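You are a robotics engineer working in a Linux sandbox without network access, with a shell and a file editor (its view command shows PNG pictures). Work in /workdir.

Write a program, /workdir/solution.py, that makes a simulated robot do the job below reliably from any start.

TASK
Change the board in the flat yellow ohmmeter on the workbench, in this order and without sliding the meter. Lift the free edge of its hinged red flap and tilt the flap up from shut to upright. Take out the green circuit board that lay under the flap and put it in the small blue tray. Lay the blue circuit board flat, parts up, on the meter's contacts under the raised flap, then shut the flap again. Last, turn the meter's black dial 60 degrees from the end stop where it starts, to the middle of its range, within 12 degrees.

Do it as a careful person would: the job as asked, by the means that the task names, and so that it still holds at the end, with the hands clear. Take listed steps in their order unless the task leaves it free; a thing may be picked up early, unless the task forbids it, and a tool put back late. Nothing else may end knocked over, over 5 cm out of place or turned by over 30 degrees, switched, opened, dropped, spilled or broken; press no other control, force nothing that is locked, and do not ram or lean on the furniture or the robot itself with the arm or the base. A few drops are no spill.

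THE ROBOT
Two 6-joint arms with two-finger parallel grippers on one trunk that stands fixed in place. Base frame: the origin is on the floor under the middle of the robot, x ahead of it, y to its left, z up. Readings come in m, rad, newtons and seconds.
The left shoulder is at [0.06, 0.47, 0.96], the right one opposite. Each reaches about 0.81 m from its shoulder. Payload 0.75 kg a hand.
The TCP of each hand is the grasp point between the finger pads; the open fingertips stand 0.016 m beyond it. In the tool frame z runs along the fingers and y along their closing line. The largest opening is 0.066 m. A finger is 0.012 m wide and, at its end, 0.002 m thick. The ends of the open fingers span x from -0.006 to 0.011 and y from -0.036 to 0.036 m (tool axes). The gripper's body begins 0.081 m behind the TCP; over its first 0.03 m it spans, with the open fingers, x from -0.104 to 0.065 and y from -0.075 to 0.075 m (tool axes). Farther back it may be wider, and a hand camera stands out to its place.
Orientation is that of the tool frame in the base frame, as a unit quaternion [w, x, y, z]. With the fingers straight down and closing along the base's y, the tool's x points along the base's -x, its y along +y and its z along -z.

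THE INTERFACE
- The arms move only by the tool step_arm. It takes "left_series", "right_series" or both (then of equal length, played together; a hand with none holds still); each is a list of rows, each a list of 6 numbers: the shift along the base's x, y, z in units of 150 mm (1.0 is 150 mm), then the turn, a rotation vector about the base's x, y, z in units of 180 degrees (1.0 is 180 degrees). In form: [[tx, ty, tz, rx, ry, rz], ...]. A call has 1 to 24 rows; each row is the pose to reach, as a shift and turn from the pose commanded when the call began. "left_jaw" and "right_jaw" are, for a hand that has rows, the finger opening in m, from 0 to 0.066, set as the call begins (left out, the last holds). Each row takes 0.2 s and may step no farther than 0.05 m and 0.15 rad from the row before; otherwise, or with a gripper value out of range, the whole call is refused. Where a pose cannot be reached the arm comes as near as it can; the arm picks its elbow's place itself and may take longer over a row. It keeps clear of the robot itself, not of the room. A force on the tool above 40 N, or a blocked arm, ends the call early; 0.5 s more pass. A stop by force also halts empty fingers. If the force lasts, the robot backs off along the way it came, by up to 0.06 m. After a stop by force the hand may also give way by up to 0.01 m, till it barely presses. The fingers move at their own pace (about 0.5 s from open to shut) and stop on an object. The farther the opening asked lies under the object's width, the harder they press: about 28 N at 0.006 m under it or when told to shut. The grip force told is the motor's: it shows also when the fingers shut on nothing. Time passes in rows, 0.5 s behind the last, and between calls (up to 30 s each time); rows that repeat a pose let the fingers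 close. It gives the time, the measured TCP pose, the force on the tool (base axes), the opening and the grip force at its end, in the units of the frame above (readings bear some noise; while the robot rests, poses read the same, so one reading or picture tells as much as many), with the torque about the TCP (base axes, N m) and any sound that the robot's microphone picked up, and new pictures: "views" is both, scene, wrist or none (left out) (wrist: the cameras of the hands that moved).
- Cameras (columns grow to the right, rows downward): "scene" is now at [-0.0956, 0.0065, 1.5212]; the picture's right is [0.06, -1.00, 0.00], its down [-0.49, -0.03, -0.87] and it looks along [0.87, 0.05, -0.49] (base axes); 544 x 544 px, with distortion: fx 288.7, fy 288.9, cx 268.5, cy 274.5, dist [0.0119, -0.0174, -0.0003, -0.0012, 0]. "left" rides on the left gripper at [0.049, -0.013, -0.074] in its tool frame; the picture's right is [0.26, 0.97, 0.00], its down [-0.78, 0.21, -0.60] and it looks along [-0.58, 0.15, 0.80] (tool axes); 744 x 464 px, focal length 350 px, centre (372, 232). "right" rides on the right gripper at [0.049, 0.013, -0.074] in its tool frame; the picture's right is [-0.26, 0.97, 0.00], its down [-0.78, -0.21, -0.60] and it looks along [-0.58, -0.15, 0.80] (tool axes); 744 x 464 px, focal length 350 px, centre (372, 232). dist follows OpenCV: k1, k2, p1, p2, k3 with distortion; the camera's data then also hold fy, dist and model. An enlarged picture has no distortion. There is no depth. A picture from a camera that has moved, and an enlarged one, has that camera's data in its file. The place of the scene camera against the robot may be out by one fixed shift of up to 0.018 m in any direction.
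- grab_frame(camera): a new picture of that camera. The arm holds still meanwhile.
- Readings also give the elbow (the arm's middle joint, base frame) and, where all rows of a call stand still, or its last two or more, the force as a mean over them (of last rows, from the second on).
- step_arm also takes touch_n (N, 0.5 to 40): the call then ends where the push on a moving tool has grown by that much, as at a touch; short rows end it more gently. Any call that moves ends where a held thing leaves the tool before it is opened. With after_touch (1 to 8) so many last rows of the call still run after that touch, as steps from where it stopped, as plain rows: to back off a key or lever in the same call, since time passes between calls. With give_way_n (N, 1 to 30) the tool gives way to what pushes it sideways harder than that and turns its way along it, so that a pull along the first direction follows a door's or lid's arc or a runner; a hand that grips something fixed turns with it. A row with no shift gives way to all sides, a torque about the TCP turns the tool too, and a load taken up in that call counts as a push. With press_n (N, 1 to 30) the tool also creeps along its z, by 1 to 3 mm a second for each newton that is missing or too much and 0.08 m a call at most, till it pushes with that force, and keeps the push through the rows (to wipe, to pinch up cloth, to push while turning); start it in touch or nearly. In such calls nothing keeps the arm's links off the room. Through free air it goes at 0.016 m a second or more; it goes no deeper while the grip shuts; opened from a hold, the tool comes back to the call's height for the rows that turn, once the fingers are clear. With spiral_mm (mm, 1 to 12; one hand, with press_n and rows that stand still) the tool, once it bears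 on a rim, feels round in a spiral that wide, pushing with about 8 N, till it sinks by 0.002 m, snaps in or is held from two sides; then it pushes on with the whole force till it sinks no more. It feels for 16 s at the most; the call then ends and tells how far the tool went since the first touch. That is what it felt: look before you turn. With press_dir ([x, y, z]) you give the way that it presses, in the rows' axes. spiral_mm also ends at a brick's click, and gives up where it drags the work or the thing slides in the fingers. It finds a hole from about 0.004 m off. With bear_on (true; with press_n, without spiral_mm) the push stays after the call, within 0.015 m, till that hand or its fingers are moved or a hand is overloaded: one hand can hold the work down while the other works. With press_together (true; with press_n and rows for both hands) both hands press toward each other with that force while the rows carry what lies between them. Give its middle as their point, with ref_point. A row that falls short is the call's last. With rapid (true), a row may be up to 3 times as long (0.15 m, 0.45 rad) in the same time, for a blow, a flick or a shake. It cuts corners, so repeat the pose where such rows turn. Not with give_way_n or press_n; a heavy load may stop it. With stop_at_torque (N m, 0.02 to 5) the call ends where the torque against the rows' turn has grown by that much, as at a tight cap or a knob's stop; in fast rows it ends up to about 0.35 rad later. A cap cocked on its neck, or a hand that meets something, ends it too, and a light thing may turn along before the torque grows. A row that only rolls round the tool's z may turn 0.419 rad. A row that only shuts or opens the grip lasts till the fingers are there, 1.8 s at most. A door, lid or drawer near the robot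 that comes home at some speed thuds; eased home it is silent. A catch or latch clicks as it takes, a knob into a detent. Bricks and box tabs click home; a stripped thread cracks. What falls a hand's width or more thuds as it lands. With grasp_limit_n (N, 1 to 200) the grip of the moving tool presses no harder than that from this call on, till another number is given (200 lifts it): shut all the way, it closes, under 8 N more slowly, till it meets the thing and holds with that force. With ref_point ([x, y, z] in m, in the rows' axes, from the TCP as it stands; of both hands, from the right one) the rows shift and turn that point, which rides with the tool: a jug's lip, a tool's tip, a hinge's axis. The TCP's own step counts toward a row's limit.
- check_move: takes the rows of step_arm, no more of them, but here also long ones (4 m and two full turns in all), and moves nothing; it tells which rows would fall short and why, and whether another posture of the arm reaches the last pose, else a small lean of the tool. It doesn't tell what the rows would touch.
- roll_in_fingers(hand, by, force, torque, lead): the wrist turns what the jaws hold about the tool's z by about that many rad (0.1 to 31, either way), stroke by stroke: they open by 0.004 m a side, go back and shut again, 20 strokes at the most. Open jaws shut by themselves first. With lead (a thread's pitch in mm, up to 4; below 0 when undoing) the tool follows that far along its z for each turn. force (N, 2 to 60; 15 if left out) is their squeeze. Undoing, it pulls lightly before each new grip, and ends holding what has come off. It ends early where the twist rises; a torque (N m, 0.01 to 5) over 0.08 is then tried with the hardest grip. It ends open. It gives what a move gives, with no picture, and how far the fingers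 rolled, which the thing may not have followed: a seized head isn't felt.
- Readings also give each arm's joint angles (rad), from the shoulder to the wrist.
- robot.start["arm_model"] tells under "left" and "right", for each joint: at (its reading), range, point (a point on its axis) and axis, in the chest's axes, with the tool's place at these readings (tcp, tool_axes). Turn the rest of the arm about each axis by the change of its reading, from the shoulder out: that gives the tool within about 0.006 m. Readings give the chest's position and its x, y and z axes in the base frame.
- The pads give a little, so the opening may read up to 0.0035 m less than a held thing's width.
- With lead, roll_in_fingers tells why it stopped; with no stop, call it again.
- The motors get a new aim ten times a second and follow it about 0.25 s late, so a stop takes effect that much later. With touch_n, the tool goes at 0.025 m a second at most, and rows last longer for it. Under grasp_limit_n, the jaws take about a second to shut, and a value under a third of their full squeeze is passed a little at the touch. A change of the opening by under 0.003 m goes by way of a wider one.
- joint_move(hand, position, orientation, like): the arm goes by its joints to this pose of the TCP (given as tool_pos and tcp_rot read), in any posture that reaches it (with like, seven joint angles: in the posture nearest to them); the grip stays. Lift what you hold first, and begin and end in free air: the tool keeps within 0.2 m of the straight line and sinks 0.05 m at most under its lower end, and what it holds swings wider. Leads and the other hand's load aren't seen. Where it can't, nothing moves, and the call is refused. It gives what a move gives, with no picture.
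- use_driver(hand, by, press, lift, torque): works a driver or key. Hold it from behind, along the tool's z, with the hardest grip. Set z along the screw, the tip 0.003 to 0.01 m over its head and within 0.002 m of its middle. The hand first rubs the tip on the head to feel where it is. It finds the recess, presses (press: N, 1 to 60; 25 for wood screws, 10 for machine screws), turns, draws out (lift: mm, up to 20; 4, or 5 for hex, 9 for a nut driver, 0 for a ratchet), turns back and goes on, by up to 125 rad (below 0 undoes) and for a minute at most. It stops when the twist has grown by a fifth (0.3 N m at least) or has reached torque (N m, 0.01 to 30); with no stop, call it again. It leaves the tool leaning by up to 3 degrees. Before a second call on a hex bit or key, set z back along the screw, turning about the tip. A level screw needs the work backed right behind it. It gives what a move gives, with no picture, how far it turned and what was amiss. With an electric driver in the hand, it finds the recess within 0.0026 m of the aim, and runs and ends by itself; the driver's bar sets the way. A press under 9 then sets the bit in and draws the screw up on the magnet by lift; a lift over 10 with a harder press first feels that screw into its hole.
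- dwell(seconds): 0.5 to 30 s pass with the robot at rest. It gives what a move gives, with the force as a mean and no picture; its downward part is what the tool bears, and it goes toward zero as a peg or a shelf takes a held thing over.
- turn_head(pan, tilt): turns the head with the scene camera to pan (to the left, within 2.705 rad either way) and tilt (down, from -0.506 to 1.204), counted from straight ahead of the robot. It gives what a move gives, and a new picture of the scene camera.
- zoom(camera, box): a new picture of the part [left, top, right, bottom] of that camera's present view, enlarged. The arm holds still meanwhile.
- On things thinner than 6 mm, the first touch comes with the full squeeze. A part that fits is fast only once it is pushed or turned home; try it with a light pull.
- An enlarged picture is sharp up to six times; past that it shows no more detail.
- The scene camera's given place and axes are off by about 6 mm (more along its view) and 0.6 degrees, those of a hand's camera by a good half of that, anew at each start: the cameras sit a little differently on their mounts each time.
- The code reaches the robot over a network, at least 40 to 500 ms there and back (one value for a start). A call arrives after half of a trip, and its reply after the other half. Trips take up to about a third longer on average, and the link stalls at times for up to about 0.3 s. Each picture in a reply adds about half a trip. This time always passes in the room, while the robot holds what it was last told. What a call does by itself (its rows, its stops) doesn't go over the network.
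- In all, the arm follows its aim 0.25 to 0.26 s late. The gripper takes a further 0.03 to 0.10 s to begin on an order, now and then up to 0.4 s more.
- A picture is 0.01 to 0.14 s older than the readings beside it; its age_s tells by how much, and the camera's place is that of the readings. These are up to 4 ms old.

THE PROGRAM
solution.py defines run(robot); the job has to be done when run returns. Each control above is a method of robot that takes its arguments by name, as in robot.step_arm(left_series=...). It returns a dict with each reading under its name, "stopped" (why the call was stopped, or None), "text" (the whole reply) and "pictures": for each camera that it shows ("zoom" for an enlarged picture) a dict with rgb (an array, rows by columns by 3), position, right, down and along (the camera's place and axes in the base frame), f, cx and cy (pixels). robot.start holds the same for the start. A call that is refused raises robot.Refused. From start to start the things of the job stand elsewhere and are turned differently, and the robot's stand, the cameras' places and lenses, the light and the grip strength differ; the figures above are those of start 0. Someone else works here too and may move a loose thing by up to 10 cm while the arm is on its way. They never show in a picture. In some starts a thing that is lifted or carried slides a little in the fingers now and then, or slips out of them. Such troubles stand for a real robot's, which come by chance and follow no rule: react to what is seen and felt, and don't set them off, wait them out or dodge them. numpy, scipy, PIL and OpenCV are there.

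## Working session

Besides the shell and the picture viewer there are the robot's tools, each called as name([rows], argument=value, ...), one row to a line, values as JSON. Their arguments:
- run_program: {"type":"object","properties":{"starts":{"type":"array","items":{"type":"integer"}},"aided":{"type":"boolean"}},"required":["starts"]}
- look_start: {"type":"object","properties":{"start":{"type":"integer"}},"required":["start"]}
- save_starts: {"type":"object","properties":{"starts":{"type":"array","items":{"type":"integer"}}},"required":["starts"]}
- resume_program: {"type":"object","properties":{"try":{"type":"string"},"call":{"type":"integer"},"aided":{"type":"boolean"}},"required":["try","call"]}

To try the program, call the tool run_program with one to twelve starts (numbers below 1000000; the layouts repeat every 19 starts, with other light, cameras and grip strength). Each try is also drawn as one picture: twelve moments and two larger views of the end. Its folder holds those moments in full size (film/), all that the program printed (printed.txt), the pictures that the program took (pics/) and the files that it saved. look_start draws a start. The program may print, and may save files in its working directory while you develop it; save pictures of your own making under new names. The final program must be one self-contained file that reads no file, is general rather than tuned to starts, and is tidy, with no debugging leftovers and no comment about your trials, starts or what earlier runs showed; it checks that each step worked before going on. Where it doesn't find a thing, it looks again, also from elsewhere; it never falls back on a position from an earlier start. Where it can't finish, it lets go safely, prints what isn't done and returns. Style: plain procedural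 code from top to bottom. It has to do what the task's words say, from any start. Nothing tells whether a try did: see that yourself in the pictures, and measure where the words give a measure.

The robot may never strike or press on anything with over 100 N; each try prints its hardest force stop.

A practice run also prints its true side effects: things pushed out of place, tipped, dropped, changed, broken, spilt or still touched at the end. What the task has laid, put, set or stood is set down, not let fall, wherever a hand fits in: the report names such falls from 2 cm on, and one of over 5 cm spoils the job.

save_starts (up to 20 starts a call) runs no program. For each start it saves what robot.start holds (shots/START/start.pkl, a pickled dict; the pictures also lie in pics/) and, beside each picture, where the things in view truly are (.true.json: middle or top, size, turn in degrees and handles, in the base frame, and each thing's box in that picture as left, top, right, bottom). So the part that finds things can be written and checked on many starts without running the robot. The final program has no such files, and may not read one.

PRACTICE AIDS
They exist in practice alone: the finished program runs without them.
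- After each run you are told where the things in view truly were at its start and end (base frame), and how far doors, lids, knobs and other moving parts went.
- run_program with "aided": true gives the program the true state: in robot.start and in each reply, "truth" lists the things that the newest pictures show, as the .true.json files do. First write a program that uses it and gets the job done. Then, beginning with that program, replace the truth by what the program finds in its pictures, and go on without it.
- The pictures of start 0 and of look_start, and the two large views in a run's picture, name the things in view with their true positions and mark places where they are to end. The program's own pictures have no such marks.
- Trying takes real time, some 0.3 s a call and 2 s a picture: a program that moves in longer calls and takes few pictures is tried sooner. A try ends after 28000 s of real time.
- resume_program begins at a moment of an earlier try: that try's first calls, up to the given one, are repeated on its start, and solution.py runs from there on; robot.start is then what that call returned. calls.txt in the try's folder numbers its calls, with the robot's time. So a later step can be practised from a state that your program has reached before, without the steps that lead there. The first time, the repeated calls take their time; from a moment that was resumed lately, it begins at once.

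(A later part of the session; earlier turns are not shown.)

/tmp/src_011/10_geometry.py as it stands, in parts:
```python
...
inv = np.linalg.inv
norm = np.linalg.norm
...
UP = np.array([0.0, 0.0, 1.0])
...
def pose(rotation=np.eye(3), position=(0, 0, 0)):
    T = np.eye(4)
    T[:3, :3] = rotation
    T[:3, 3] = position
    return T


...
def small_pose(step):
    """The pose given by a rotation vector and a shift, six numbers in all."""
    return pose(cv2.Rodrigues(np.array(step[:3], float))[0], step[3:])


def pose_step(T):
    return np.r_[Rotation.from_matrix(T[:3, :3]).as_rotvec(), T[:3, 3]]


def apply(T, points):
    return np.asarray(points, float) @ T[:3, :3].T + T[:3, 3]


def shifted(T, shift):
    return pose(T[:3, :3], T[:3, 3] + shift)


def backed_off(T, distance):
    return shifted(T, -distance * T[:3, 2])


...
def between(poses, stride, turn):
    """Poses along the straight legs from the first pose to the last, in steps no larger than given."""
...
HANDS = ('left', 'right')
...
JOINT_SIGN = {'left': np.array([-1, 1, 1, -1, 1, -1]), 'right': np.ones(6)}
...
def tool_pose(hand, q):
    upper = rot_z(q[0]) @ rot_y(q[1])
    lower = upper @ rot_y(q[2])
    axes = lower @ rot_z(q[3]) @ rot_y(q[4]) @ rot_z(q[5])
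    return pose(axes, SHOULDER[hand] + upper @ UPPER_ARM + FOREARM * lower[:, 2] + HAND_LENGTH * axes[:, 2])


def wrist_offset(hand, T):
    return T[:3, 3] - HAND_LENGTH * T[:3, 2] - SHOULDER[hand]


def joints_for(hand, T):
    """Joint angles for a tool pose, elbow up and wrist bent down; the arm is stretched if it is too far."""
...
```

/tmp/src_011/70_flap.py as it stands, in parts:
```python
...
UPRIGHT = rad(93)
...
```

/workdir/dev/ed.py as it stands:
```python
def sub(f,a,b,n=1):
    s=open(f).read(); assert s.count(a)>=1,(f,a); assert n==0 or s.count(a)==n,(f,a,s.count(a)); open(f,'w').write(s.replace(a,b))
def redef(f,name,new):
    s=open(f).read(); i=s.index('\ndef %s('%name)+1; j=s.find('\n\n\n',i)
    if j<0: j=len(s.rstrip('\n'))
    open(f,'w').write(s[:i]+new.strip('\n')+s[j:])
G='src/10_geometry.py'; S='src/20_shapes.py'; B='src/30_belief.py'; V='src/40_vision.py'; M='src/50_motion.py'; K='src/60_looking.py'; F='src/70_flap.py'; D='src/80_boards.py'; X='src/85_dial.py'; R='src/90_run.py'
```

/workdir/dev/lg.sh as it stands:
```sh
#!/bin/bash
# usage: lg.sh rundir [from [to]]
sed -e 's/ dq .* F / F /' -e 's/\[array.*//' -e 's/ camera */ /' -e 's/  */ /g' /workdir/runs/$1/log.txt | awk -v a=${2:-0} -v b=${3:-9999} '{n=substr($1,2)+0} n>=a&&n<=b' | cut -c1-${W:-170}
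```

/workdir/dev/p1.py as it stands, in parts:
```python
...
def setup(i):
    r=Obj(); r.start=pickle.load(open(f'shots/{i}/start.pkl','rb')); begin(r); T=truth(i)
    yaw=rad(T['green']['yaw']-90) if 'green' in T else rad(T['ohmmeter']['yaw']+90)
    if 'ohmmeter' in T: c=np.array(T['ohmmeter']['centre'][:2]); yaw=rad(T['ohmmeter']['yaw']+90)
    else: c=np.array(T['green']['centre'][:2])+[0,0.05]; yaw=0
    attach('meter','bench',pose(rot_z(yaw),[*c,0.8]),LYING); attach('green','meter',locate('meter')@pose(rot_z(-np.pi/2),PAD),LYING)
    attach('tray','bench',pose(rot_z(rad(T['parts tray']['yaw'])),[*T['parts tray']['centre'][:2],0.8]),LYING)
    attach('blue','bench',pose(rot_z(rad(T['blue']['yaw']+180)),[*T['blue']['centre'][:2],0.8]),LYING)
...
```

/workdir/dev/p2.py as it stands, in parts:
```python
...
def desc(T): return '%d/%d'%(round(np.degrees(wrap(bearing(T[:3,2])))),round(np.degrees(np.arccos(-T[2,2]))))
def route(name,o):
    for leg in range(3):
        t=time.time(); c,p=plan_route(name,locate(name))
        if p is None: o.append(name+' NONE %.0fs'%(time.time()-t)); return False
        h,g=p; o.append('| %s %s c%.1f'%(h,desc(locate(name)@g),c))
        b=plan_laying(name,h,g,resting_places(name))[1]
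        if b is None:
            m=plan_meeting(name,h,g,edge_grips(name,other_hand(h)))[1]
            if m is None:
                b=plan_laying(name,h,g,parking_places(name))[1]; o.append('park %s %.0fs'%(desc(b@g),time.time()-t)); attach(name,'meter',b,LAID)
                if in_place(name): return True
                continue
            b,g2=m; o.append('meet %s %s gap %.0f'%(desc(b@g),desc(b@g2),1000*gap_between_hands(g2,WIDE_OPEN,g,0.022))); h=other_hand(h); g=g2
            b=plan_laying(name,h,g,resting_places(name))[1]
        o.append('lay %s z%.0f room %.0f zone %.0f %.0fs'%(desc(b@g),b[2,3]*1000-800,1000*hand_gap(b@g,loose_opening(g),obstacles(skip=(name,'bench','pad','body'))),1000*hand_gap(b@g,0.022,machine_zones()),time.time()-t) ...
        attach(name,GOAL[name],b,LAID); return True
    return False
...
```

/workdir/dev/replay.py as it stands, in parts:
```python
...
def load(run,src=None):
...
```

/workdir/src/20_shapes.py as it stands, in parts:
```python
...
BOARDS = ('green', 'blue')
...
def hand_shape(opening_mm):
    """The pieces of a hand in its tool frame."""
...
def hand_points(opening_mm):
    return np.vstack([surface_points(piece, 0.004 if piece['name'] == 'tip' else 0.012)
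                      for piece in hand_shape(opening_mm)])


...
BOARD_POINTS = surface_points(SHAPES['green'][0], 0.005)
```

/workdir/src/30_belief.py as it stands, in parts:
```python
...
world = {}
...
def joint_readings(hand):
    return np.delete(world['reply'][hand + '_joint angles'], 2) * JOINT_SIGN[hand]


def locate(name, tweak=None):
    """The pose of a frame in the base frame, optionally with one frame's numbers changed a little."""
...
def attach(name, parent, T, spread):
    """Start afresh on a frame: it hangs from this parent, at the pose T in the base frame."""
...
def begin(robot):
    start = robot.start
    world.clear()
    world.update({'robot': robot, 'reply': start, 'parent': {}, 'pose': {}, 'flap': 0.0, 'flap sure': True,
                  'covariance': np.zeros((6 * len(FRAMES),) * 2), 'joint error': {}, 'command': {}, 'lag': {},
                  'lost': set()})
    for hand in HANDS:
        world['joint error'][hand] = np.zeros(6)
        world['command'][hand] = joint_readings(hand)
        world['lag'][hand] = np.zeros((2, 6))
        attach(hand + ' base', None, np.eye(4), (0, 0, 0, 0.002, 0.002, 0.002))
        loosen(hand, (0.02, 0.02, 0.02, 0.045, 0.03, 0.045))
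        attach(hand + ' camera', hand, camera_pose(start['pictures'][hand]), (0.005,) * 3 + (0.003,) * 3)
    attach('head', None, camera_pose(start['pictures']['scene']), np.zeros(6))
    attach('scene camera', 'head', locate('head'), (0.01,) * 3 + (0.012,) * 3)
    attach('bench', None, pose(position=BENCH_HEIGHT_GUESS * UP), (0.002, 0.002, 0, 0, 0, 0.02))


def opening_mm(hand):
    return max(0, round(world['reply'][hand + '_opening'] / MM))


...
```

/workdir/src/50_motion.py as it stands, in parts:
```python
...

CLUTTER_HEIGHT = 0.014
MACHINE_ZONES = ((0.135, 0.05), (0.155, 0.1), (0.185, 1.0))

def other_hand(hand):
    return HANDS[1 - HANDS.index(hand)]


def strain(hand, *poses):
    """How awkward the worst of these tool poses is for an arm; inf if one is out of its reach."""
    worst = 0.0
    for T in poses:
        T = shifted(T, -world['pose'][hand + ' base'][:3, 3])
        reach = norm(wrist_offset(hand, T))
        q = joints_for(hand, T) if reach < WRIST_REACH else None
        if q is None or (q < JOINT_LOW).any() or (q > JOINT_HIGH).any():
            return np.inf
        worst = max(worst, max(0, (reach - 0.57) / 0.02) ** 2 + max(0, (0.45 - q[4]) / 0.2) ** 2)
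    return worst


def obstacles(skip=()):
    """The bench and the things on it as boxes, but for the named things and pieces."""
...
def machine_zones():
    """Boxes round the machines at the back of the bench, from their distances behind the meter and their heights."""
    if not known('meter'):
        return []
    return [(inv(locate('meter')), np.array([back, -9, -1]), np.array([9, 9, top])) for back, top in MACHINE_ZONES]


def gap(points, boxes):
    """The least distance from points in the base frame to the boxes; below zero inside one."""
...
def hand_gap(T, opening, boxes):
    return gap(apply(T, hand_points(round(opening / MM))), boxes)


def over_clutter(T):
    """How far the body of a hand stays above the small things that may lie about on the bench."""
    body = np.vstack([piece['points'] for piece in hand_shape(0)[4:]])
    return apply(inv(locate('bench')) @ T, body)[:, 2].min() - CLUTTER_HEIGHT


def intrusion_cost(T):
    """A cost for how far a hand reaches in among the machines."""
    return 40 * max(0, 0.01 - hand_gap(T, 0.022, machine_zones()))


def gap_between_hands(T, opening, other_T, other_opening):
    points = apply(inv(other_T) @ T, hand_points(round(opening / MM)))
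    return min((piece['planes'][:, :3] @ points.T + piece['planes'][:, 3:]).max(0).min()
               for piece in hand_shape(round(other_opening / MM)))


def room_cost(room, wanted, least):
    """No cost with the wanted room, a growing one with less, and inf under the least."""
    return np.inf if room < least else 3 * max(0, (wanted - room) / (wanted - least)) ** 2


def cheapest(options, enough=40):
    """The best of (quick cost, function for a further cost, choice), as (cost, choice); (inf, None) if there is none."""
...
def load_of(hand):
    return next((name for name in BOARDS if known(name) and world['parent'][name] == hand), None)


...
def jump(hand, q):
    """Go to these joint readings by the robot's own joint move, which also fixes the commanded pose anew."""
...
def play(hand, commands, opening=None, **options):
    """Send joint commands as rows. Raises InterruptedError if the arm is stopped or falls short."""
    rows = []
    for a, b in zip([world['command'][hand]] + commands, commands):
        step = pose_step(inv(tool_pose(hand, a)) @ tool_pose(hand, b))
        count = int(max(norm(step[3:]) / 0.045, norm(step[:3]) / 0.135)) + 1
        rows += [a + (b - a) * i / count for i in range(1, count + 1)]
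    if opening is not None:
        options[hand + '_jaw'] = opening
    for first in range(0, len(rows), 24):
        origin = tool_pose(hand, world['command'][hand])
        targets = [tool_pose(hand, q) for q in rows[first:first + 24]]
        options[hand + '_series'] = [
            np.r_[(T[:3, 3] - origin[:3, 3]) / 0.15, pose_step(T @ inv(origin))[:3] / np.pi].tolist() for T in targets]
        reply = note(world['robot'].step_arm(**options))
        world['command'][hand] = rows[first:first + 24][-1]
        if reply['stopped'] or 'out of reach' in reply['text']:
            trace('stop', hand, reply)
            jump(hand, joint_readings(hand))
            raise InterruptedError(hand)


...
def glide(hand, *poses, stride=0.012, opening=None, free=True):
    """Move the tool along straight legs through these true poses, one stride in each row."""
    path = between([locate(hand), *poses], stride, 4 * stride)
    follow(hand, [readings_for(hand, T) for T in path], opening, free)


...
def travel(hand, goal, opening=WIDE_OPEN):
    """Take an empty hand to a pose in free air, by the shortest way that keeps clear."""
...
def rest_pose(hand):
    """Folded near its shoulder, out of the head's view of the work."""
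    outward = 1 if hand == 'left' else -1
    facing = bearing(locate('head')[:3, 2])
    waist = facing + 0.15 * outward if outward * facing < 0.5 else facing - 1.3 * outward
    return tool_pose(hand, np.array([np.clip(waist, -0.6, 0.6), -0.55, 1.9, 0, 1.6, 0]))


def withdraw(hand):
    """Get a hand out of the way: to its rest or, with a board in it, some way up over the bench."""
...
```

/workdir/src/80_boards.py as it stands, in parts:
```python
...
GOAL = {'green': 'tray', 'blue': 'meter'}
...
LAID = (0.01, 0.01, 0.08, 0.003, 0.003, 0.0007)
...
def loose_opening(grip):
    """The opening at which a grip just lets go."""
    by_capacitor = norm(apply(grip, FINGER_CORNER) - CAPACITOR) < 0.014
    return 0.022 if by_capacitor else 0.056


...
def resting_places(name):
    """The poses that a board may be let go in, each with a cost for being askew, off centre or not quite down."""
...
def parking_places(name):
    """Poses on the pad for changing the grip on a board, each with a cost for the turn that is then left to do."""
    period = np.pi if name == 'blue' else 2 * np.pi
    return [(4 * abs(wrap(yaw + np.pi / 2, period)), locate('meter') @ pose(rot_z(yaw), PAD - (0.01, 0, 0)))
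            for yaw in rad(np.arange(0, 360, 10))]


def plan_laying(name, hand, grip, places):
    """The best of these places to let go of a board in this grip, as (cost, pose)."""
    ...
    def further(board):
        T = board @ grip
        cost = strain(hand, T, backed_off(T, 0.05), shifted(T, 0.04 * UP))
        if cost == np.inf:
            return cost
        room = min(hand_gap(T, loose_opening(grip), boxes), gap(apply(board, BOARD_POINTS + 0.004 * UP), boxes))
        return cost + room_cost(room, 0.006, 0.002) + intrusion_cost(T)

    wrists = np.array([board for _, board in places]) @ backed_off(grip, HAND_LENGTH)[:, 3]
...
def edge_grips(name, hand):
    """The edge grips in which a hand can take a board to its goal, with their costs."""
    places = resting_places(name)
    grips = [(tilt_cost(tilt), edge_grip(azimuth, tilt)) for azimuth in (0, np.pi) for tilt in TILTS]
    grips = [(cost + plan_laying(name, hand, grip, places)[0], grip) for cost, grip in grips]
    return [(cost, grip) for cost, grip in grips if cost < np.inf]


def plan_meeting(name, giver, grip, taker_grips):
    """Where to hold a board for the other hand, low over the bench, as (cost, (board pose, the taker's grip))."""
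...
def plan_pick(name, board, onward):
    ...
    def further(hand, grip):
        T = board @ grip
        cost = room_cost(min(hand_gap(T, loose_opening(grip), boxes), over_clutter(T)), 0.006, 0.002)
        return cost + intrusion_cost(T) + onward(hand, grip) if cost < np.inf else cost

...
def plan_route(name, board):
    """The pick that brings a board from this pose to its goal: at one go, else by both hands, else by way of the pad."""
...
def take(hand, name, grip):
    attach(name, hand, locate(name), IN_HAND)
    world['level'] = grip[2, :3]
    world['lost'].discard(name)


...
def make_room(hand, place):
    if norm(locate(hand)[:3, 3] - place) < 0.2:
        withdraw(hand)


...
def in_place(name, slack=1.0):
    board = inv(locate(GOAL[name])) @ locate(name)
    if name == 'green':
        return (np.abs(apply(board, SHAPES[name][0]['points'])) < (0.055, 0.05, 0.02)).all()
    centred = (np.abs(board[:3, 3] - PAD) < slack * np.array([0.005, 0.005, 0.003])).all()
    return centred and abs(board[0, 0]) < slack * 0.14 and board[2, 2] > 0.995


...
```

```bash
cd /workdir && W=140 dev/lg.sh 014_start15 52 | grep -v "sight right right\|sight left left"; echo;  W=140 dev/lg.sh 014_start60 36 | grep -v "sight right right\|sight left left" | grep -v "meter right\|meter left"
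```

```text
[52] move left at [645.5 151.8 827. ] miss [-0.8 1. -1.8] F [3.9, -4.2, 3.5] open 0.049
[54] move left at [607.6 147.7 860. ] miss [0.2 0. 0.9] F [17.1, -13.3, -7.7] open 0.0561
[55] sight meter left share 0.00 surprise 0.0 [0. 0. 0. 0. 0. 0.]
[55] sight tray left share 0.81 surprise 1.1 [-8.1 3.8 -4.6 -1.2 1.2 -0.4]
[55] sight green left share 0.69 surprise 0.9 [ 0.4 1.9 -5.6 0.2 -0.9 0.7]
[55] meter@bench [ 601 -131 800] y0 t0 tray@bench [667 154 800] y6 t0 green@tray [667 153 804] y6 t0 blue@bench [ 718 -264 800] y94 t0
[55] SNAP step2
[55] state blue bench
[56] move left at [ 283.1 459.4 1118.9] miss [-1.5 -2.5 2.4] F [9.8, -3.0, 6.3] open 0.066
[57] move right at [ 679.7 -262.5 860.3] miss [ 0.1 0.4 -0.8] F [-25.1, -5.1, 1.5] open 0.0661
[58] sight meter right share 0.67 surprise 1.0 [8.6 0.8 1.1 0.6 0.8 1.3]
[58] sight blue right share 0.87 surprise 1.9 [10.8 -1.1 8.6 0. -1.7 -1.7]
[59] move right at [ 696.3 -250.3 832. ] miss [-0.6 -1.7 -1. ] F [-28.0, -7.9, 2.4] open 0.0215
[60] sight meter right share 0.00 surprise 3.8 [ 3.4 0.4 -4.4 3.6 0.1 3. ]
[60] sight blue right share 0.85 surprise 2.2 [11.9 -0.4 4.8 0.9 -1.4 -0.2]
[61] move right at [ 705.8 -241.9 820.7] miss [ 0.4 -0.4 -0.9] F [-29.6, -7.3, 3.2] open 0.0215
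[63] move right at [ 706.7 -241.4 832.7] miss [ 0.6 -0.5 -0.8] F [1.4, -0.2, -8.0] open 0.0067
[63] state blue right
[64] sight meter right share 0.00 surprise 0.7 [ 1.4 0.6 -0. -0.6 0.6 0.6]
[64] sight blue right share 0.83 surprise 1.2 [ 13.1 13.4 -20.4 -1.4 -2. 0.6]
[65] move right at [ 707.6 -241.7 821.3] miss [ 0.5 -0.4 -0. ] F [2.1, -0.3, 6.1] open 0.0067
[67] move right at [ 691.5 -258.1 856.7] miss [1. 0.5 3.4] F [30.2, 8.3, -4.3] open 0.0187
[68] move right at [ 271.3 -544.1 1117.3] miss [-0.8 0. 0.8] F [10.4, -2.2, 6.6] open 0.0658

[36] sight green right share 0.75 surprise 0.1 [ 0.6 0.1 1.2 -0. 0. -0.1]
[37] sight green left share 0.83 surprise 2.8 [111.1 -20.7 -86. 16.2 -10.6 10.4]
[38] move left at [552.8 -1.8 876.9] miss [-1.6 0.1 -4.3] F [-16.0, 14.4, 3.2] open 0.0661
[39] sight green left share 0.73 surprise 1.8 [ 1.5 -1.5 0.2 1.2 1.5 1.6]
[40] move left at [565.7 -19.9 859.6] miss [ 1.4 -0.4 -3.3] F [-19.9, 14.4, 3.5] open 0.0661
[41] move left at [555.7 -2. 875.6] miss [ 0.6 0.9 -3.7] F [21.0, -17.3, -6.0] open 0.0661
[42] move left at [566.6 -19.7 865.3] miss [ 2.2 -0.2 2.5] F [-19.8, 17.4, 1.5] open 0.0661
[43] move left at [553.5 -4.3 877.6] miss [-1.8 -1.4 -1.5] F [19.8, -17.2, -5.3] open 0.0661
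[44] move left at [564.3 -19.1 862.9] miss [-0. 0.4 0.1] F [-20.2, 16.8, 2.5] open 0.0661
[47] move right at [574.7 -85.3 922. ] miss [ 0.2 -1.5 2.9] F [20.9, 14.0, -2.0] open 0.0225
[47] state green left
[48] sight green left share 0.69 surprise 0.8 [ 0.4 0.6 4.5 0.5 -1. -1.2]
[49] move left at [600.4 156. 855.2] miss [3.6 2.2 6.3] F [2.0, -0.1, 4.6] open 0.0488
[50] sight green left share 0.65 surprise 0.8 [ -3.7 -1.2 -21.2 -1. 0.4 0.3]
[51] sight tray left share 0.80 surprise 2.4 [ -2.1 -11.2 7.9 1. -6.4 -3.4]
[52] move left at [601.1 154.6 827.8] miss [-0.4 0.2 -1.3] F [-0.1, 1.3, 4.6] open 0.0488
[53] move left at [597.3 153. 818. ] miss [-4.3 -1.2 -4.4] F [-9.1, 3.9, 7.3] open 0.0488
[55] move left at [569.6 176.8 856.8] miss [-2. -2. 4.] F [14.0, -6.9, -9.0] open 0.0557
[56] sight tray left share 0.83 surprise 2.0 [ 5.3 -3.4 23.3 2.6 3.5 0.8]
[56] sight green left share 0.63 surprise 0.9 [ 2.7 2.2 -13.2 -0.3 -2. 0.6]
[56] meter@bench [605 -77 794] y0 t0 tray@bench [615 139 795] y137 t0 green@tray [613 138 799] y-42 t0 blue@bench [ 722 -228 795] y-11 t0
[56] SNAP step2
[56] state blue bench
[57] move left at [ 284. 486.3 1116.7] miss [-0. -1.9 0.2] F [11.0, -1.2, 6.7] open 0.0657
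[58] move right at [ 715.8 -244.7 851.8] miss [ 0.4 -1.4 0.9] F [-26.9, -6.1, 3.5] open 0.0663
[59] sight blue right share 0.88 surprise 1.5 [-8.4 0.5 3.4 -0. 3.4 -1.4]
[60] move right at [ 738.3 -227.6 824.5] miss [ 0.8 -1. -1.4] F [-26.3, -6.8, 3.3] open 0.0217
[61] sight blue right share 0.81 surprise 0.6 [-1. 3.5 1.4 0.5 0.4 -0.1]
[62] move right at [ 747. -220.5 816.3] miss [-0.2 0.1 0.9] F [-34.5, -9.2, 3.7] open 0.0217
[64] move right at [ 745.5 -219. 828.5] miss [-1.2 0.9 0.3] F [21.4, 5.7, -7.2] open 0.0064
[64] state blue right
[65] sight blue right share 0.74 surprise 1.4 [-17.3 -0.1 55.4 2.2 1.2 0.5]
[67] move right at [ 610.1 -138.4 870.4] miss [ 1.1 3. -0.1] F [-24.8, -22.3, 0.1] open 0.0064
[68] sight blue right share 0.91 surprise 0.8 [ -3.1 -16.1 -19.2 -1. 0.3 -0.2]
[70] move right at [ 612.3 -141.9 860. ] miss [2.5 0.5 3.1] F [-2.4, -0.4, 4.1] open 0.0064
[71] move right at [ 610.9 -143. 851.3] miss [ 1.3 -0.7 1.6] F [8.1, 6.6, 4.3] open 0.0064
[73] move right at [ 578.8 -127. 882.3] miss [-0.1 -0.3 -4.9] F [24.0, 21.3, -5.5] open 0.0226
[74] sight blue right share 0.87 surprise 1.2 [-7.4 0.2 37.8 3.1 1.3 0.3]
[74] state blue meter
[75] move right at [ 594.9 -159.3 893.9] miss [ 1.3 -1.4 1.9] F [-18.9, -10.4, 0.7] open 0.0659
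[76] sight blue right share 0.90 surprise 1.6 [-9. -1.4 3.6 1.8 -0.2 -0.1]
[77] move right at [ 613.1 -151.4 861.6] miss [ 1.1 0.8 -1. ] F [-22.4, -12.3, -0.7] open 0.0215
[78] sight blue right share 0.88 surprise 1.3 [-6.5 0. -2.5 -0. 0.2 -0.2]
[79] move right at [ 617.5 -151.3 850.3] miss [-2.4 -2. 0.7] F [-20.6, -12.4, 1.6] open 0.0215
[80] move right at [ 614.8 -150.9 864.1] miss [2.4 1.2 1.7] F [23.1, 13.3, -5.0] open 0.0215
[81] move right at [ 620.4 -147.7 848.6] miss [ 0.6 1.4 -1.1] F [-21.9, -12.8, 2.6] open 0.0215
[83] move right at [ 619.5 -149.3 861.4] miss [-1.7 -1.1 0.2] F [3.2, 2.7, -8.0] open 0.0064
[83] state blue right
[84] sight blue right share 0.77 surprise 0.4 [-7. 0.7 10.8 -0.6 0.2 0.3]
[85] move right at [ 620. -152.2 874.4] miss [ 1.2 -0.8 4.7] F [-22.1, -16.2, -0.5] open 0.0064
[86] sight blue right share 0.77 surprise 0.3 [ 4.5 -8.9 -0.7 -0.2 -0.2 0.2]
[88] move right at [ 616.1 -153.5 851.1] miss [-2.7 -1.9 -4.8] F [5.7, 2.7, 5.6] open 0.0064
[89] move right at [ 619.3 -150.7 848.5] miss [ 0.5 1. -0.3] F [-13.4, -9.0, 4.5] open 0.0064
[91] move right at [ 592.9 -151.6 888.5] miss [ 0.4 -0.8 -1.6] F [23.1, 16.1, -3.3] open 0.0215
[92] sight blue right share 0.86 surprise 1.9 [-13. -2.6 12.3 -0.4 0. -1.2]
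[92] meter@bench [606 -76 794] y0 t0 tray@bench [615 140 795] y137 t0 green@tray [614 138 799] y-42 t0 blue@meter [ 606 -126 827] y-89 t0
[92] SNAP step3
[93] sight meter scene share 0.89 surprise 0.8 [-1.5 1.1 0.9 0.4 0.1 -0.4]
[93] flap share 0.62 angle 91.5
[95] move right at [ 634.2 -191.4 955.3] miss [-1.2 -0.2 -0.2] F [-20.2, -4.3, 2.1] open 0.0662
[97] move right at [ 642.2 -172.5 945.2] miss [ 0.1 1. -3.6] F [-24.5, -5.3, 1.7] open 0.0401
[99] move right at [ 647.9 -160.9 942.3] miss [ 0.9 -0.7 -1.1] F [-24.2, -7.1, 1.4] open 0.0401
[100] move right at [ 654.1 -139.1 936. ] miss [-0.9 -1.1 1.3] F [-25.1, -7.7, 2.5] open 0.0401
[102] move right at [ 584.4 -134.8 862.3] miss [-0.3 3.5 3.2] F [-18.9, -6.0, 6.3] open 0.0242
[103] move right at [ 585.6 -141.6 863.5] miss [ 1.5 -3. -2.8] F [20.1, 6.6, -10.0] open 0.0282
[104] move right at [ 565.2 -193.7 886.5] miss [-0.1 -2. -0.3] F [17.7, 4.1, -8.7] open 0.0282
[105] sight meter scene share 0.89 surprise 0.5 [-1.6 0.3 -0.6 0.1 -0. -0.2]
[105] flap share 0.80 angle 0.0
[105] meter@bench [606 -76 794] y0 t0 tray@bench [616 140 795] y137 t0 green@tray [614 138 799] y-42 t0 blue@meter [ 607 -126 827] y-89 t0
[105] SNAP step4
[106] sight meter scene share 0.89 surprise 0.6 [-1.8 0.4 -0.6 0.2 0. -0.2]
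[106] dial max 230 med 77 conc 1.00 angle 60.2
[107] move right at [ 276.4 -520.2 1120. ] miss [-2.9 -1.1 3.4] F [10.7, -1.5, 8.4] open 0.0661
[108] move left at [538.4 -16.4 873.1] miss [-1.6 3.1 -2.7] F [-11.5, 16.7, 4.6] open 0.0657
[110] move left at [563.5 -20.4 854.4] miss [-0.3 5.6 -5.2] F [-14.1, 20.1, 5.8] open 0.0436
[112] sight meter scene share 0.86 surprise 0.5 [-1.2 0.7 -0.8 0. 0.1 -0. ]
[113] move left at [579.7 -30.6 843. ] miss [-0.3 -0.1 -5.4] F [-15.4, 21.7, 6.6] open 0.0436
[114] move left at [563.6 -23.7 855.6] miss [-0.2 2.4 -3.8] F [16.6, -24.8, -8.9] open 0.0436
[115] move left at [582.1 -28. 843.1] miss [ 2.1 2.3 -5.3] F [-16.1, 22.2, 4.8] open 0.0436
[116] move left at [562.4 -28.3 856.5] miss [-1.5 -2.2 -2.7] F [16.7, -25.6, -8.7] open 0.0436
[117] move left at [578.6 -29.7 848.2] miss [-1.6 0.6 -0.2] F [-16.1, 21.8, 5.5] open 0.0436
[119] move left at [583.2 -29.2 850.7] miss [ 0.2 -1.7 2.4] F [-21.6, 13.4, 5.9] open 0.0271
[121] move left at [571.2 10.8 873.7] miss [-0.9 -0.9 0.7] F [21.6, -15.9, -8.7] open 0.0438
[122] sight meter scene share 0.86 surprise 2.4 [-0.5 0.6 -0.6 0.7 -2.5 0. ]
[122] dial max 240 med 75 conc 1.00 angle -1.6
[122] meter@bench [607 -79 794] y0 t0 tray@bench [615 140 795] y137 t0 green@tray [614 139 799] y-42 t0 blue@meter [ 607 -128 827] y-88 t0
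[122] SNAP step5
[123] move left at [ 283.2 491.4 1119.5] miss [-0.8 3.4 3.1] F [9.5, -0.5, 7.3] open 0.0662
[124] sight meter scene share 0.90 surprise 0.5 [-1. 0. -1.2 -0. -0.4 0. ]
[124] flap share 0.81 angle -0.5
[125] sight meter scene share 0.90 surprise 0.3 [-1.1 0.1 -0.2 0. 0. -0. ]
[125] dial max 240 med 76 conc 1.00 angle 1.0
[126] sight tray scene share 0.93 surprise 1.9 [-3.9 0.6 1.7 2.4 5. 0.6]
[127] sight green scene share 0.66 surprise 1.9 [ -9.3 11.6 -21.8 0.1 2.2 -0. ]
[128] sight blue scene share 0.73 surprise 0.6 [ -2.7 -0.7 -12.1 -0.4 -0.1 -0. ]
[128] meter@bench [607 -79 794] y0 t0 tray@bench [611 138 795] y138 t0 green@tray [611 138 799] y-43 t0 blue@meter [ 607 -128 827] y-89 t1
[128] SNAP step6
```

```bash
cd /workdir && cat > dev/f1.py <<'E'
exec(open('/workdir/dev/lib.py').read())
for d in sorted(glob.glob('runs/01[1-9]*')+glob.glob('runs/0[2-9]*')):
    if len(sys.argv)>1 and d[5:8]<sys.argv[1]: continue
    try: start,L=pickle.load(open(d+'/calls.pkl','rb'))
    except Exception: continue
    o=[d[5:]]
    for hand in HANDS:
        T=[];best=(0,0)
        for k,a,r in L:
            if k=='step_arm' and hand+'_series' in a:
                q=np.delete(r[hand+'_joint angles'],2)*JOINT_SIGN[hand]; P=tool_pose(hand,q)
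                J=np.array([pose_step(tool_pose(hand,q+1e-5*e)@inv(P))[:3].tolist()+((tool_pose(hand,q+1e-5*e)-P)[:3,3]).tolist() for e in np.eye(6)])/1e-5
                T.append(J@np.r_[r[hand+'_moment'],r[hand+'_contact_force']]); best=max(best,(norm(r[hand+'_contact_force']),norm(wrist_offset(hand,P))))
        if T: o.append('%s tau %s F %.0f r %.3f'%(hand[0],np.percentile(np.abs(T),80,axis=0)[:3].round(1),*best))
    print(*o)
E
python3 dev/f1.py
```

```text
011_start1 l tau [2.4 2.7 4.7] F 32 r 0.502
011_start15 l tau [1.2 2.8 3.3] F 24 r 0.534 r tau [1.8 2.2 4.7] F 28 r 0.540
011_start18 l tau [2.5 1.9 4.1] F 28 r 0.570 r tau [3.  2.8 4.5] F 34 r 0.572
011_start2 l tau [2.4 1.7 4.4] F 29 r 0.570 r tau [2.3 3.  4. ] F 28 r 0.584
013_start40 l tau [0.4 1.2 4.9] F 20 r 0.556 r tau [0.5 1.6 5.4] F 21 r 0.556
013_start41 l tau [0.5 1.8 5.9] F 25 r 0.565 r tau [0.5 1.7 5.9] F 22 r 0.534
013_start42 l tau [0.7 1.2 5.1] F 21 r 0.555 r tau [0.5 2.2 6.3] F 26 r 0.567
013_start43 l tau [0.2 0.9 4.6] F 18 r 0.546 r tau [0.4 1.5 5.7] F 21 r 0.538
013_start44 l tau [0.5 2.3 6.7] F 24 r 0.545 r tau [0.5 1.6 5.7] F 21 r 0.524
013_start45 l tau [0.3 2.  6.1] F 23 r 0.555 r tau [0.4 2.4 6. ] F 24 r 0.573
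013_start46
013_start47 l tau [0.4 2.3 6.2] F 24 r 0.568 r tau [0.4 1.5 5.4] F 20 r 0.548
013_start48 l tau [0.4 2.6 7. ] F 28 r 0.568 r tau [0.6 2.7 6.7] F 28 r 0.575
013_start49 l tau [0.3 3.7 8. ] F 33 r 0.577 r tau [0.5 2.2 5.9] F 24 r 0.573
013_start50 l tau [0.4 1.9 5.6] F 20 r 0.534 r tau [0.6 2.8 6.4] F 25 r 0.574
013_start51
014_start15 l tau [1.6 3.2 2.6] F 23 r 0.525 r tau [2.  2.8 4.6] F 32 r 0.570
014_start58 l tau [1.8 2.1 3.9] F 22 r 0.504
014_start60 l tau [2.5 3.3 3.4] F 32 r 0.573 r tau [3.3 2.6 5.6] F 36 r 0.598
014_start68 l tau [2.9 2.3 5.2] F 38 r 0.577 r tau [2.  2.5 4.3] F 27 r 0.576
```

```bash
cd /workdir && cat > dev/f2.py <<'E'
exec(open('/workdir/dev/lib.py').read())
for d,hand in(('014_start68','left'),('014_start60','right'),('014_start60','left')):
    start,L=pickle.load(open('runs/'+d+'/calls.pkl','rb')); o=[]
    for n,(k,a,r) in enumerate(L):
        if k=='step_arm' and hand+'_series' in a and len(a[hand+'_series'])>1:
            q=np.delete(r[hand+'_joint angles'],2)*JOINT_SIGN[hand]; P=tool_pose(hand,q); w=wrist_offset(hand,P); F=np.array(r[hand+'_contact_force'])
            o.append((round(norm(w)*1000),round(F@w/norm(w)),round(norm(F)),n+1))
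    print(d,hand,*['%d:%d/%d#%d'%x for x in sorted(o) if x[1]<-8])
    print('   in',*['%d:%d'%x[:2] for x in sorted(o) if x[1]>8])
E
python3 dev/f2.py
```

```text
014_start68 left 445:-13/16#49 536:-22/23#35 561:-25/25#87 563:-30/30#38 576:-32/32#89 578:-13/14#40 578:-10/10#41 583:-32/32#95 587:-34/34#91 588:-36/36#93 588:-35/35#94
   in 400:12 402:12 411:15 554:30 577:37
014_start60 right 442:-14/15#13 470:-16/17#15 479:-18/19#17 492:-18/19#18 496:-20/21#102 504:-20/21#25 522:-22/23#19 524:-23/23#27 527:-21/22#75 529:-22/23#94 529:-21/22#29 530:-21/21#30 542:-25/25#97 542:-25/26#77 546:-24/24#79 549:-25/25#81 549:-25/25#99 549:-22/22#82 560:-16/17#89 561:-26/26#100 562:-27/27#85 562:-27/28#58 566:-28/28#20 569:-28/28#33 581:-12/12#72 586:-33/33#66 588:-27/27#60 598:-36/36#62 598:-32/32#63
   in 404:12 459:18 493:22 503:21 505:23 534:25 543:24 544:26 545:27 561:29 569:13 572:31 581:11 598:22
014_start60 left 483:-10/12#53 515:-16/17#35 547:-21/22#38 549:-20/21#108 565:-26/26#44 566:-26/26#42 566:-24/25#40 568:-24/25#110 583:-27/28#117 585:-27/28#115 586:-27/27#113 589:-25/26#119 590:-15/15#120
   in 400:11 403:11 447:15 548:26 549:26 559:26 571:30 573:30
```

```bash
cd /workdir && grep -E "^\[(10[89]|11[0-9]|12[01]|3[5-9]|4[0-4]|49|5[23])\] move" runs/014_start60/log.txt | sed -e 's/  */ /g' -e 's/ F .*//' ; python3 - <<'E'
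exec(open('/workdir/dev/lib.py').read())
start,L=pickle.load(open('runs/014_start60/calls.pkl','rb'))
np.set_printoptions(precision=0)
for n in range(107,121):
    r=L[n][2]; print(n+1,np.delete(r['left_joint angles'],2)*JOINT_SIGN['left']*1000,len(L[n][1].get('left_series',[])))
E
```

```text
[35] move left at [535.5 25.4 904.4] miss [-3.2 2.5 -0.9] dq [ 0.2 -12.6 27.1 -22.1 -10.9 29.1]
[38] move left at [552.8 -1.8 876.9] miss [-1.6 0.1 -4.3] dq [ -2.7 3.5 3.1 11.7 -0.5 -11.3]
[40] move left at [565.7 -19.9 859.6] miss [ 1.4 -0.4 -3.3] dq [ 1.8 12.5 -14.8 0.2 7. 5.3]
[41] move left at [555.7 -2. 875.6] miss [ 0.6 0.9 -3.7] dq [ 3.2 7.7 -5.6 -2.9 8.2 1.4]
[42] move left at [566.6 -19.7 865.3] miss [ 2.2 -0.2 2.5] dq [ 1.8 3.5 -14.8 10.2 8. -7.7]
[43] move left at [553.5 -4.3 877.6] miss [-1.8 -1.4 -1.5] dq [-3.8 -0.3 7.4 -7.9 -9.8 1.4]
[44] move left at [564.3 -19.1 862.9] miss [-0. 0.4 0.1] dq [-0.2 0.5 -4.8 15.2 8. -6.7]
[49] move left at [600.4 156. 855.2] miss [3.6 2.2 6.3] dq [ 2.9 -8.4 -2.5 13.2 -8.9 -11.3]
[52] move left at [601.1 154.6 827.8] miss [-0.4 0.2 -1.3] dq [ -4.1 0.1 4.1 6.9 -13.7 -4.8]
[53] move left at [597.3 153. 818. ] miss [-4.3 -1.2 -4.4] dq [-2.1 2.5 6.3 3.3 10. -0.7]
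[108] move left at [538.4 -16.4 873.1] miss [-1.6 3.1 -2.7] dq [ -0.1 -7.5 23. 16.9 -2.2 -17.3]
[110] move left at [563.5 -20.4 854.4] miss [-0.3 5.6 -5.2] dq [ 5. -10.7 34.5 15.1 -9.2 -21.3]
[113] move left at [579.7 -30.6 843. ] miss [-0.3 -0.1 -5.4] dq [ -0.8 14.2 -16. -15.1 8.8 10. ]
[114] move left at [563.6 -23.7 855.6] miss [-0.2 2.4 -3.8] dq [ 2.9 -1.6 9.3 -11. -2. 8.8]
[115] move left at [582.1 -28. 843.1] miss [ 2.1 2.3 -5.3] dq [ 6.2 7.2 -2. -12.1 -5.2 10. ]
[116] move left at [562.4 -28.3 856.5] miss [-1.5 -2.2 -2.7] dq [ -4.1 10.4 -14.7 -13. 8. 13.8]
[117] move left at [578.6 -29.7 848.2] miss [-1.6 0.6 -0.2] dq [ -2.8 -6.8 16. 17.9 -0.2 -18. ]
[119] move left at [583.2 -29.2 850.7] miss [ 0.2 -1.7 2.4] dq [-2. 1.6 -9.3 4. 0.4 5.8]
[121] move left at [571.2 10.8 873.7] miss [-0.9 -0.9 0.7] dq [-3. -2.8 1.9 5.9 -3.1 3.2]
108 [ -983.   890.  1072.  1171.   606. -1410.] 24
109 [ -983.   892.  1070.  1171.   606. -1410.] 1
110 [ -949.  1005.   906.  1094.   611. -1302.] 4
111 [ -949.  1005.   904.  1094.   611. -1302.] 1Traceback (most recent call last):
  File "<stdin>", line 5, in <module>
KeyError: 'left_joint angles'
```

```bash
cd /workdir && python3 - <<'E'
exec(open('dev/ed.py').read())
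sub(M,"""        worst = max(worst, max(0, (reach - 0.57) / 0.02) ** 2 + max(0, (0.45 - q[4]) / 0.2) ** 2)
""","""        overreach = max(0, (reach - world['easy reach'][hand]) / 0.007)
        worst = max(worst, max(0, (reach - 0.57) / 0.02) ** 2 + overreach ** 2 + max(0, (0.45 - q[4]) / 0.2) ** 2)
""")
sub(B,"'lost': set()})","'easy reach': dict.fromkeys(HANDS, 0.585), 'lost': set()})")
sub(M,"""            jump(hand, joint_readings(hand))
""","""            if 'force' in reply['text'].split('\\n')[0] and norm(wrist_offset(hand, locate(hand))) > 0.57:
                world['easy reach'][hand] -= 0.007
            jump(hand, joint_readings(hand))
""")
sub(M,"CLUTTER_HEIGHT = 0.014\n","")
redef(M,'over_clutter','''
def clutter_cost(T):
    """A cost for a hand's body coming low over the small things on the bench, or in among the machines."""
    body = np.vstack([piece['points'] for piece in hand_shape(0)[4:]])
    height = apply(inv(locate('bench')) @ T, body)[:, 2].min()
    return 2 * room_cost(height, 0.02, 0.008) + 40 * max(0, 0.01 - hand_gap(T, 0.022, machine_zones()))
''')
s=open(M).read(); i=s.index('def intrusion_cost'); j=s.index('def gap_between_hands'); open(M,'w').write(s[:i]+s[j:])
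sub(D,"+ intrusion_cost(T)\n","+ clutter_cost(T)\n")
sub(D,"""        cost = room_cost(min(hand_gap(T, loose_opening(grip), boxes), over_clutter(T)), 0.006, 0.002)
        return cost + intrusion_cost(T) + onward""","""        cost = room_cost(hand_gap(T, loose_opening(grip), boxes), 0.006, 0.002) + clutter_cost(T)
        return cost + onward""")
redef(M,'carry','''
def plan_carry(hand, start, goal):
    """The stations on a held board's way between two tool poses: as low as the things allow, if need be round them."""
    points = np.vstack([hand_points(opening_mm(hand)), apply(world['pose'][load_of(hand)], BOARD_POINTS)])
    boxes = obstacles(skip=(load_of(hand),))
    back = locate('meter')[:3, 0]

    def room(*poses):
        return min(gap(apply(T, points), boxes) for T in [poses[0]] + between(poses, 0.008, 0.1))

    def further(stations):
        cost = strain(hand, *between([start, *stations], 0.012, 0.1)[1:])
        if cost == np.inf or any(room(end, station) < min(0.005, room(end) - 0.002)
                                 for end, station in ((start, stations[0]), (goal, stations[-1]))):
            return np.inf
        return cost / 4 + room_cost(room(*stations), 0.016, 0.004)

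    options = []
    for rise, pull in itertools.product((0, 0.008, 0.016, 0.03, 0.05), (0, 0.015, 0.03, 0.05)):
        height = max(start[2, 3], goal[2, 3]) + rise
        first, last = [shifted(T, (height - T[2, 3]) * UP - pull * back) for T in (start, goal)]
        behind = (first[:3, 3] - last[:3, 3]) @ back
        ways = [(0, [first, last])]
        if abs(behind) > 0.03:
            corner = (first if behind > 0 else last)[:3, 3] - abs(behind) * back
            ways += [(0.3, [first, pose((first @ small_pose(share * pose_step(inv(first) @ last)))[:3, :3], corner), last])
                     for share in (0, 0.5, 1)]
        options += [(40 * rise + 30 * pull + cost, functools.partial(further, way), way) for cost, way in ways]
    return cheapest(options)[1]


def carry(hand, goal):
    stations = plan_carry(hand, locate(hand), goal)
    if stations is None:
        raise RuntimeError(f'the {hand} hand finds no clear way for the board')
    glide(hand, *stations, goal, stride=0.015)
''')
E
cat > dev/p5.py <<'E'
# whole-route check incl. carries and travels, kinematic only
NOMAIN=1; exec(open('/workdir/dev/p2.py').read())
def put(hand,T,op):
    q=joints_for(hand,T); world['reply']=dict(world['reply']); world['reply'][hand+'_joint angles']=np.insert(q*JOINT_SIGN[hand],2,0); world['reply'][hand+'_opening']=op
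def follow(hand,path,opening=None,free=True):
    q=path[-1]; put(hand,tool_pose(hand,q),world['reply'][hand+'_opening'] if opening is None else opening)
def pc(hand,goal,o):
    t=time.time(); st=plan_carry(hand,locate(hand),goal)
    if st is None: o.append('CARRY NONE'); 
    else:
        P=np.vstack([hand_points(opening_mm(hand)),apply(world['pose'][load_of(hand)],BOARD_POINTS)]); b=obstacles(skip=(load_of(hand),))
        o.append('c%d h%.0f g%.0f %.0fs'%(len(st),max(T[2,3] for T in st)*1000-800,1000*min(gap(apply(T,P),b) for T in between(st,0.008,0.1)),time.time()-t))
    put(hand,goal,world['reply'][hand+'_opening'])
def full(name,o):
  for leg in range(3):
    t=time.time(); c,p=plan_route(name,locate(name))
    if p is None: o.append(name+' NONE %.0fs'%(time.time()-t)); return False
    h,g=p; T=locate(name)@g; o.append('| %s %s c%.1f r%.0f %.0fs'%(h[0],desc(T),c,1000*norm(wrist_offset(h,T)),time.time()-t))
    withdraw(other_hand(h)); travel(h,backed_off(T,0.05)); put(h,T,0.0064); take(h,name,g); put(h,shifted(T,0.012*UP),0.0064)
    sup=GOAL[name]; b=plan_laying(name,h,g,resting_places(name))[1]
    if b is None:
        m=plan_meeting(name,h,g,edge_grips(name,other_hand(h)))[1]
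        if m is None: b=plan_laying(name,h,g,parking_places(name))[1]; sup='meter'; o.append('park')
        else:
            b,g2=m; pc(h,b@g,o); k=other_hand(h); travel(k,backed_off(b@g2,0.06)); put(k,b@g2,0.049); take(k,name,g2); put(h,backed_off(b@g,0.06),0.022); h,g=k,g2
            o.append('meet'); b=plan_laying(name,h,g,resting_places(name))[1]
    make_room(other_hand(h),b[:3,3])
    pc(h,shifted(b@g,(0.842-b[2,3] if sup=='tray' else 0.02)*UP),o)
    o.append('lay %s z%.0f r%.0f'%(desc(b@g),b[2,3]*1000-800,1000*norm(wrist_offset(h,b@g))))
    attach(name,sup,pose(b[:3,:3],[*b[:2,3],0.8035 if sup=='tray' else 0.834]),LAID); put(h,backed_off(b@g,0.05),loose_opening(g))
    if in_place(name): return True
def job(o):
    for h in HANDS: put(h,rest_pose(h),0.066)
    world['flap']=UPRIGHT
    try:
        for name in BOARDS: full(name,o)
    except RuntimeError as e: o.append('ERR %s'%e)
if 'NOMAIN2' not in globals():
  for i in (map(int,sys.argv[1:]) if sys.argv[1:] else range(19)):
    setup(i); o=[str(i)]; job(o); print(*o,flush=True)
E
export OMP_NUM_THREADS=1; (timeout 570 python3 dev/p5.py 0 1 2 3 4 5 6 7 8 9 > /tmp/p2a.txt 2>&1 &  timeout 570 python3 dev/p5.py 10 11 12 13 14 15 16 17 18 > /tmp/p2b.txt 2>&1; wait); cat /tmp/p2a.txt /tmp/p2b.txt
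```

```text
0 | r 20/33 c5.4 r561 17s c2 h92 g19 0s meet c2 h83 g15 0s lay 15/49 z15 r573 | r 39/41 c0.3 r574 0s c3 h75 g14 0s lay -5/41 z34 r565
1 | l 35/33 c0.1 r291 7s c2 h98 g16 1s lay 128/33 z4 r286 | l 43/33 c0.1 r420 1s ERR the left hand finds no clear way
2 | r 50/45 c4.7 r540 13s c2 h94 g18 0s meet c2 h90 g17 1s lay -62/45 z11 r550 | r 71/45 c1.1 r584 0s c3 h75 g14 0s lay 5/45 z34 r573
3 | r 20/37 c6.3 r522 14s c2 h91 g17 0s meet c2 h83 g18 0s lay -44/49 z15 r491 | r 43/49 c7.2 r592 0s c3 h74 g20 1s lay -35/49 z34 r589
4 | r 70/49 c4.8 r569 11s c2 h92 g16 0s meet c2 h84 g14 0s lay -18/37 z11 r537 | r 23/41 c0.4 r578 0s c3 h75 g14 0s lay 30/41 z34 r559
5 | r 20/37 c5.0 r556 13s c2 h76 g17 0s meet c2 h84 g16 1s lay -76/49 z15 r555 | r -18/37 c0.1 r564 0s c3 h75 g14 1s lay 60/37 z34 r568
6 | r 50/41 c5.3 r529 15s c2 h94 g17 1s meet c2 h68 g18 0s lay -38/45 z11 r497 | r 25/33 c0.0 r569 0s c3 h76 g14 0s lay 50/33 z34 r556
7 | r 70/45 c4.0 r575 13s c2 h93 g16 0s meet c2 h84 g16 0s lay 0/41 z7 r464 | r -47/37 c0.1 r561 0s c3 h75 g14 0s lay 40/37 z34 r569
8 | r 50/41 c5.4 r544 14s c2 h97 g18 1s meet c2 h64 g16 0s lay -66/45 z11 r504 | r 88/33 c0.0 r563 0s c2 h76 g14 0s lay 5/33 z34 r564
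9 | r 20/37 c5.4 r519 17s c2 h91 g17 0s meet c2 h83 g18 0s lay 9/49 z15 r546 | r 18/33 c0.0 r501 0s c2 h76 g14 0s lay -10/33 z34 r559
10 | r 50/41 c5.1 r532 16s c2 h93 g17 1s meet c2 h69 g17 0s lay -3/45 z11 r532 | r 19/33 c0.0 r537 0s c3 h76 g14 0s lay 5/33 z34 r562
11 | r 75/41 c7.7 r568 17s c3 h93 g17 0s meet c2 h84 g22 0s lay -31/41 z7 r463 | r 23/33 c0.0 r557 0s c3 h76 g14 0s lay 5/33 z34 r562
12 | r 50/41 c5.0 r535 13s c2 h95 g18 0s meet c2 h68 g19 0s lay -87/45 z11 r552 | r 13/33 c0.0 r567 0s c3 h76 g14 0s lay 0/33 z34 r559
13 | r 50/41 c5.5 r538 13s c2 h95 g18 0s meet c2 h67 g20 0s lay -7/49 z15 r509 | r -54/33 c0.0 r559 0s c3 h76 g14 0s lay 35/33 z34 r552
14 | r 20/37 c5.4 r525 17s c2 h91 g17 0s meet c2 h83 g18 0s lay -87/49 z15 r563 | r -40/33 c0.0 r565 0s c2 h76 g11 1s lay 50/33 z34 r545
15 | r 20/33 c4.9 r512 13s c2 h96 g17 0s meet c2 h66 g20 0s lay 6/49 z15 r559 | r 49/41 c0.4 r576 0s c3 h75 g14 1s lay 45/41 z34 r491
16 | r 20/37 c5.5 r518 17s c2 h91 g17 0s meet c2 h83 g18 0s lay -70/49 z15 r547 | r -20/41 c0.2 r571 0s c2 h75 g17 1s lay 80/41 z34 r559
17 | r 45/41 c5.2 r524 15s c2 h93 g17 1s meet c2 h69 g18 0s lay 0/45 z11 r569 | r -12/33 c0.1 r568 0s c3 h76 g14 0s lay 65/33 z34 r568
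18 | r 55/45 c5.7 r563 11s c2 h97 g15 1s meet c2 h65 g16 0s lay -65/45 z11 r577 | r 33/37 c0.1 r512 0s c2 h75 g14 0s lay 20/37 z34 r563
```

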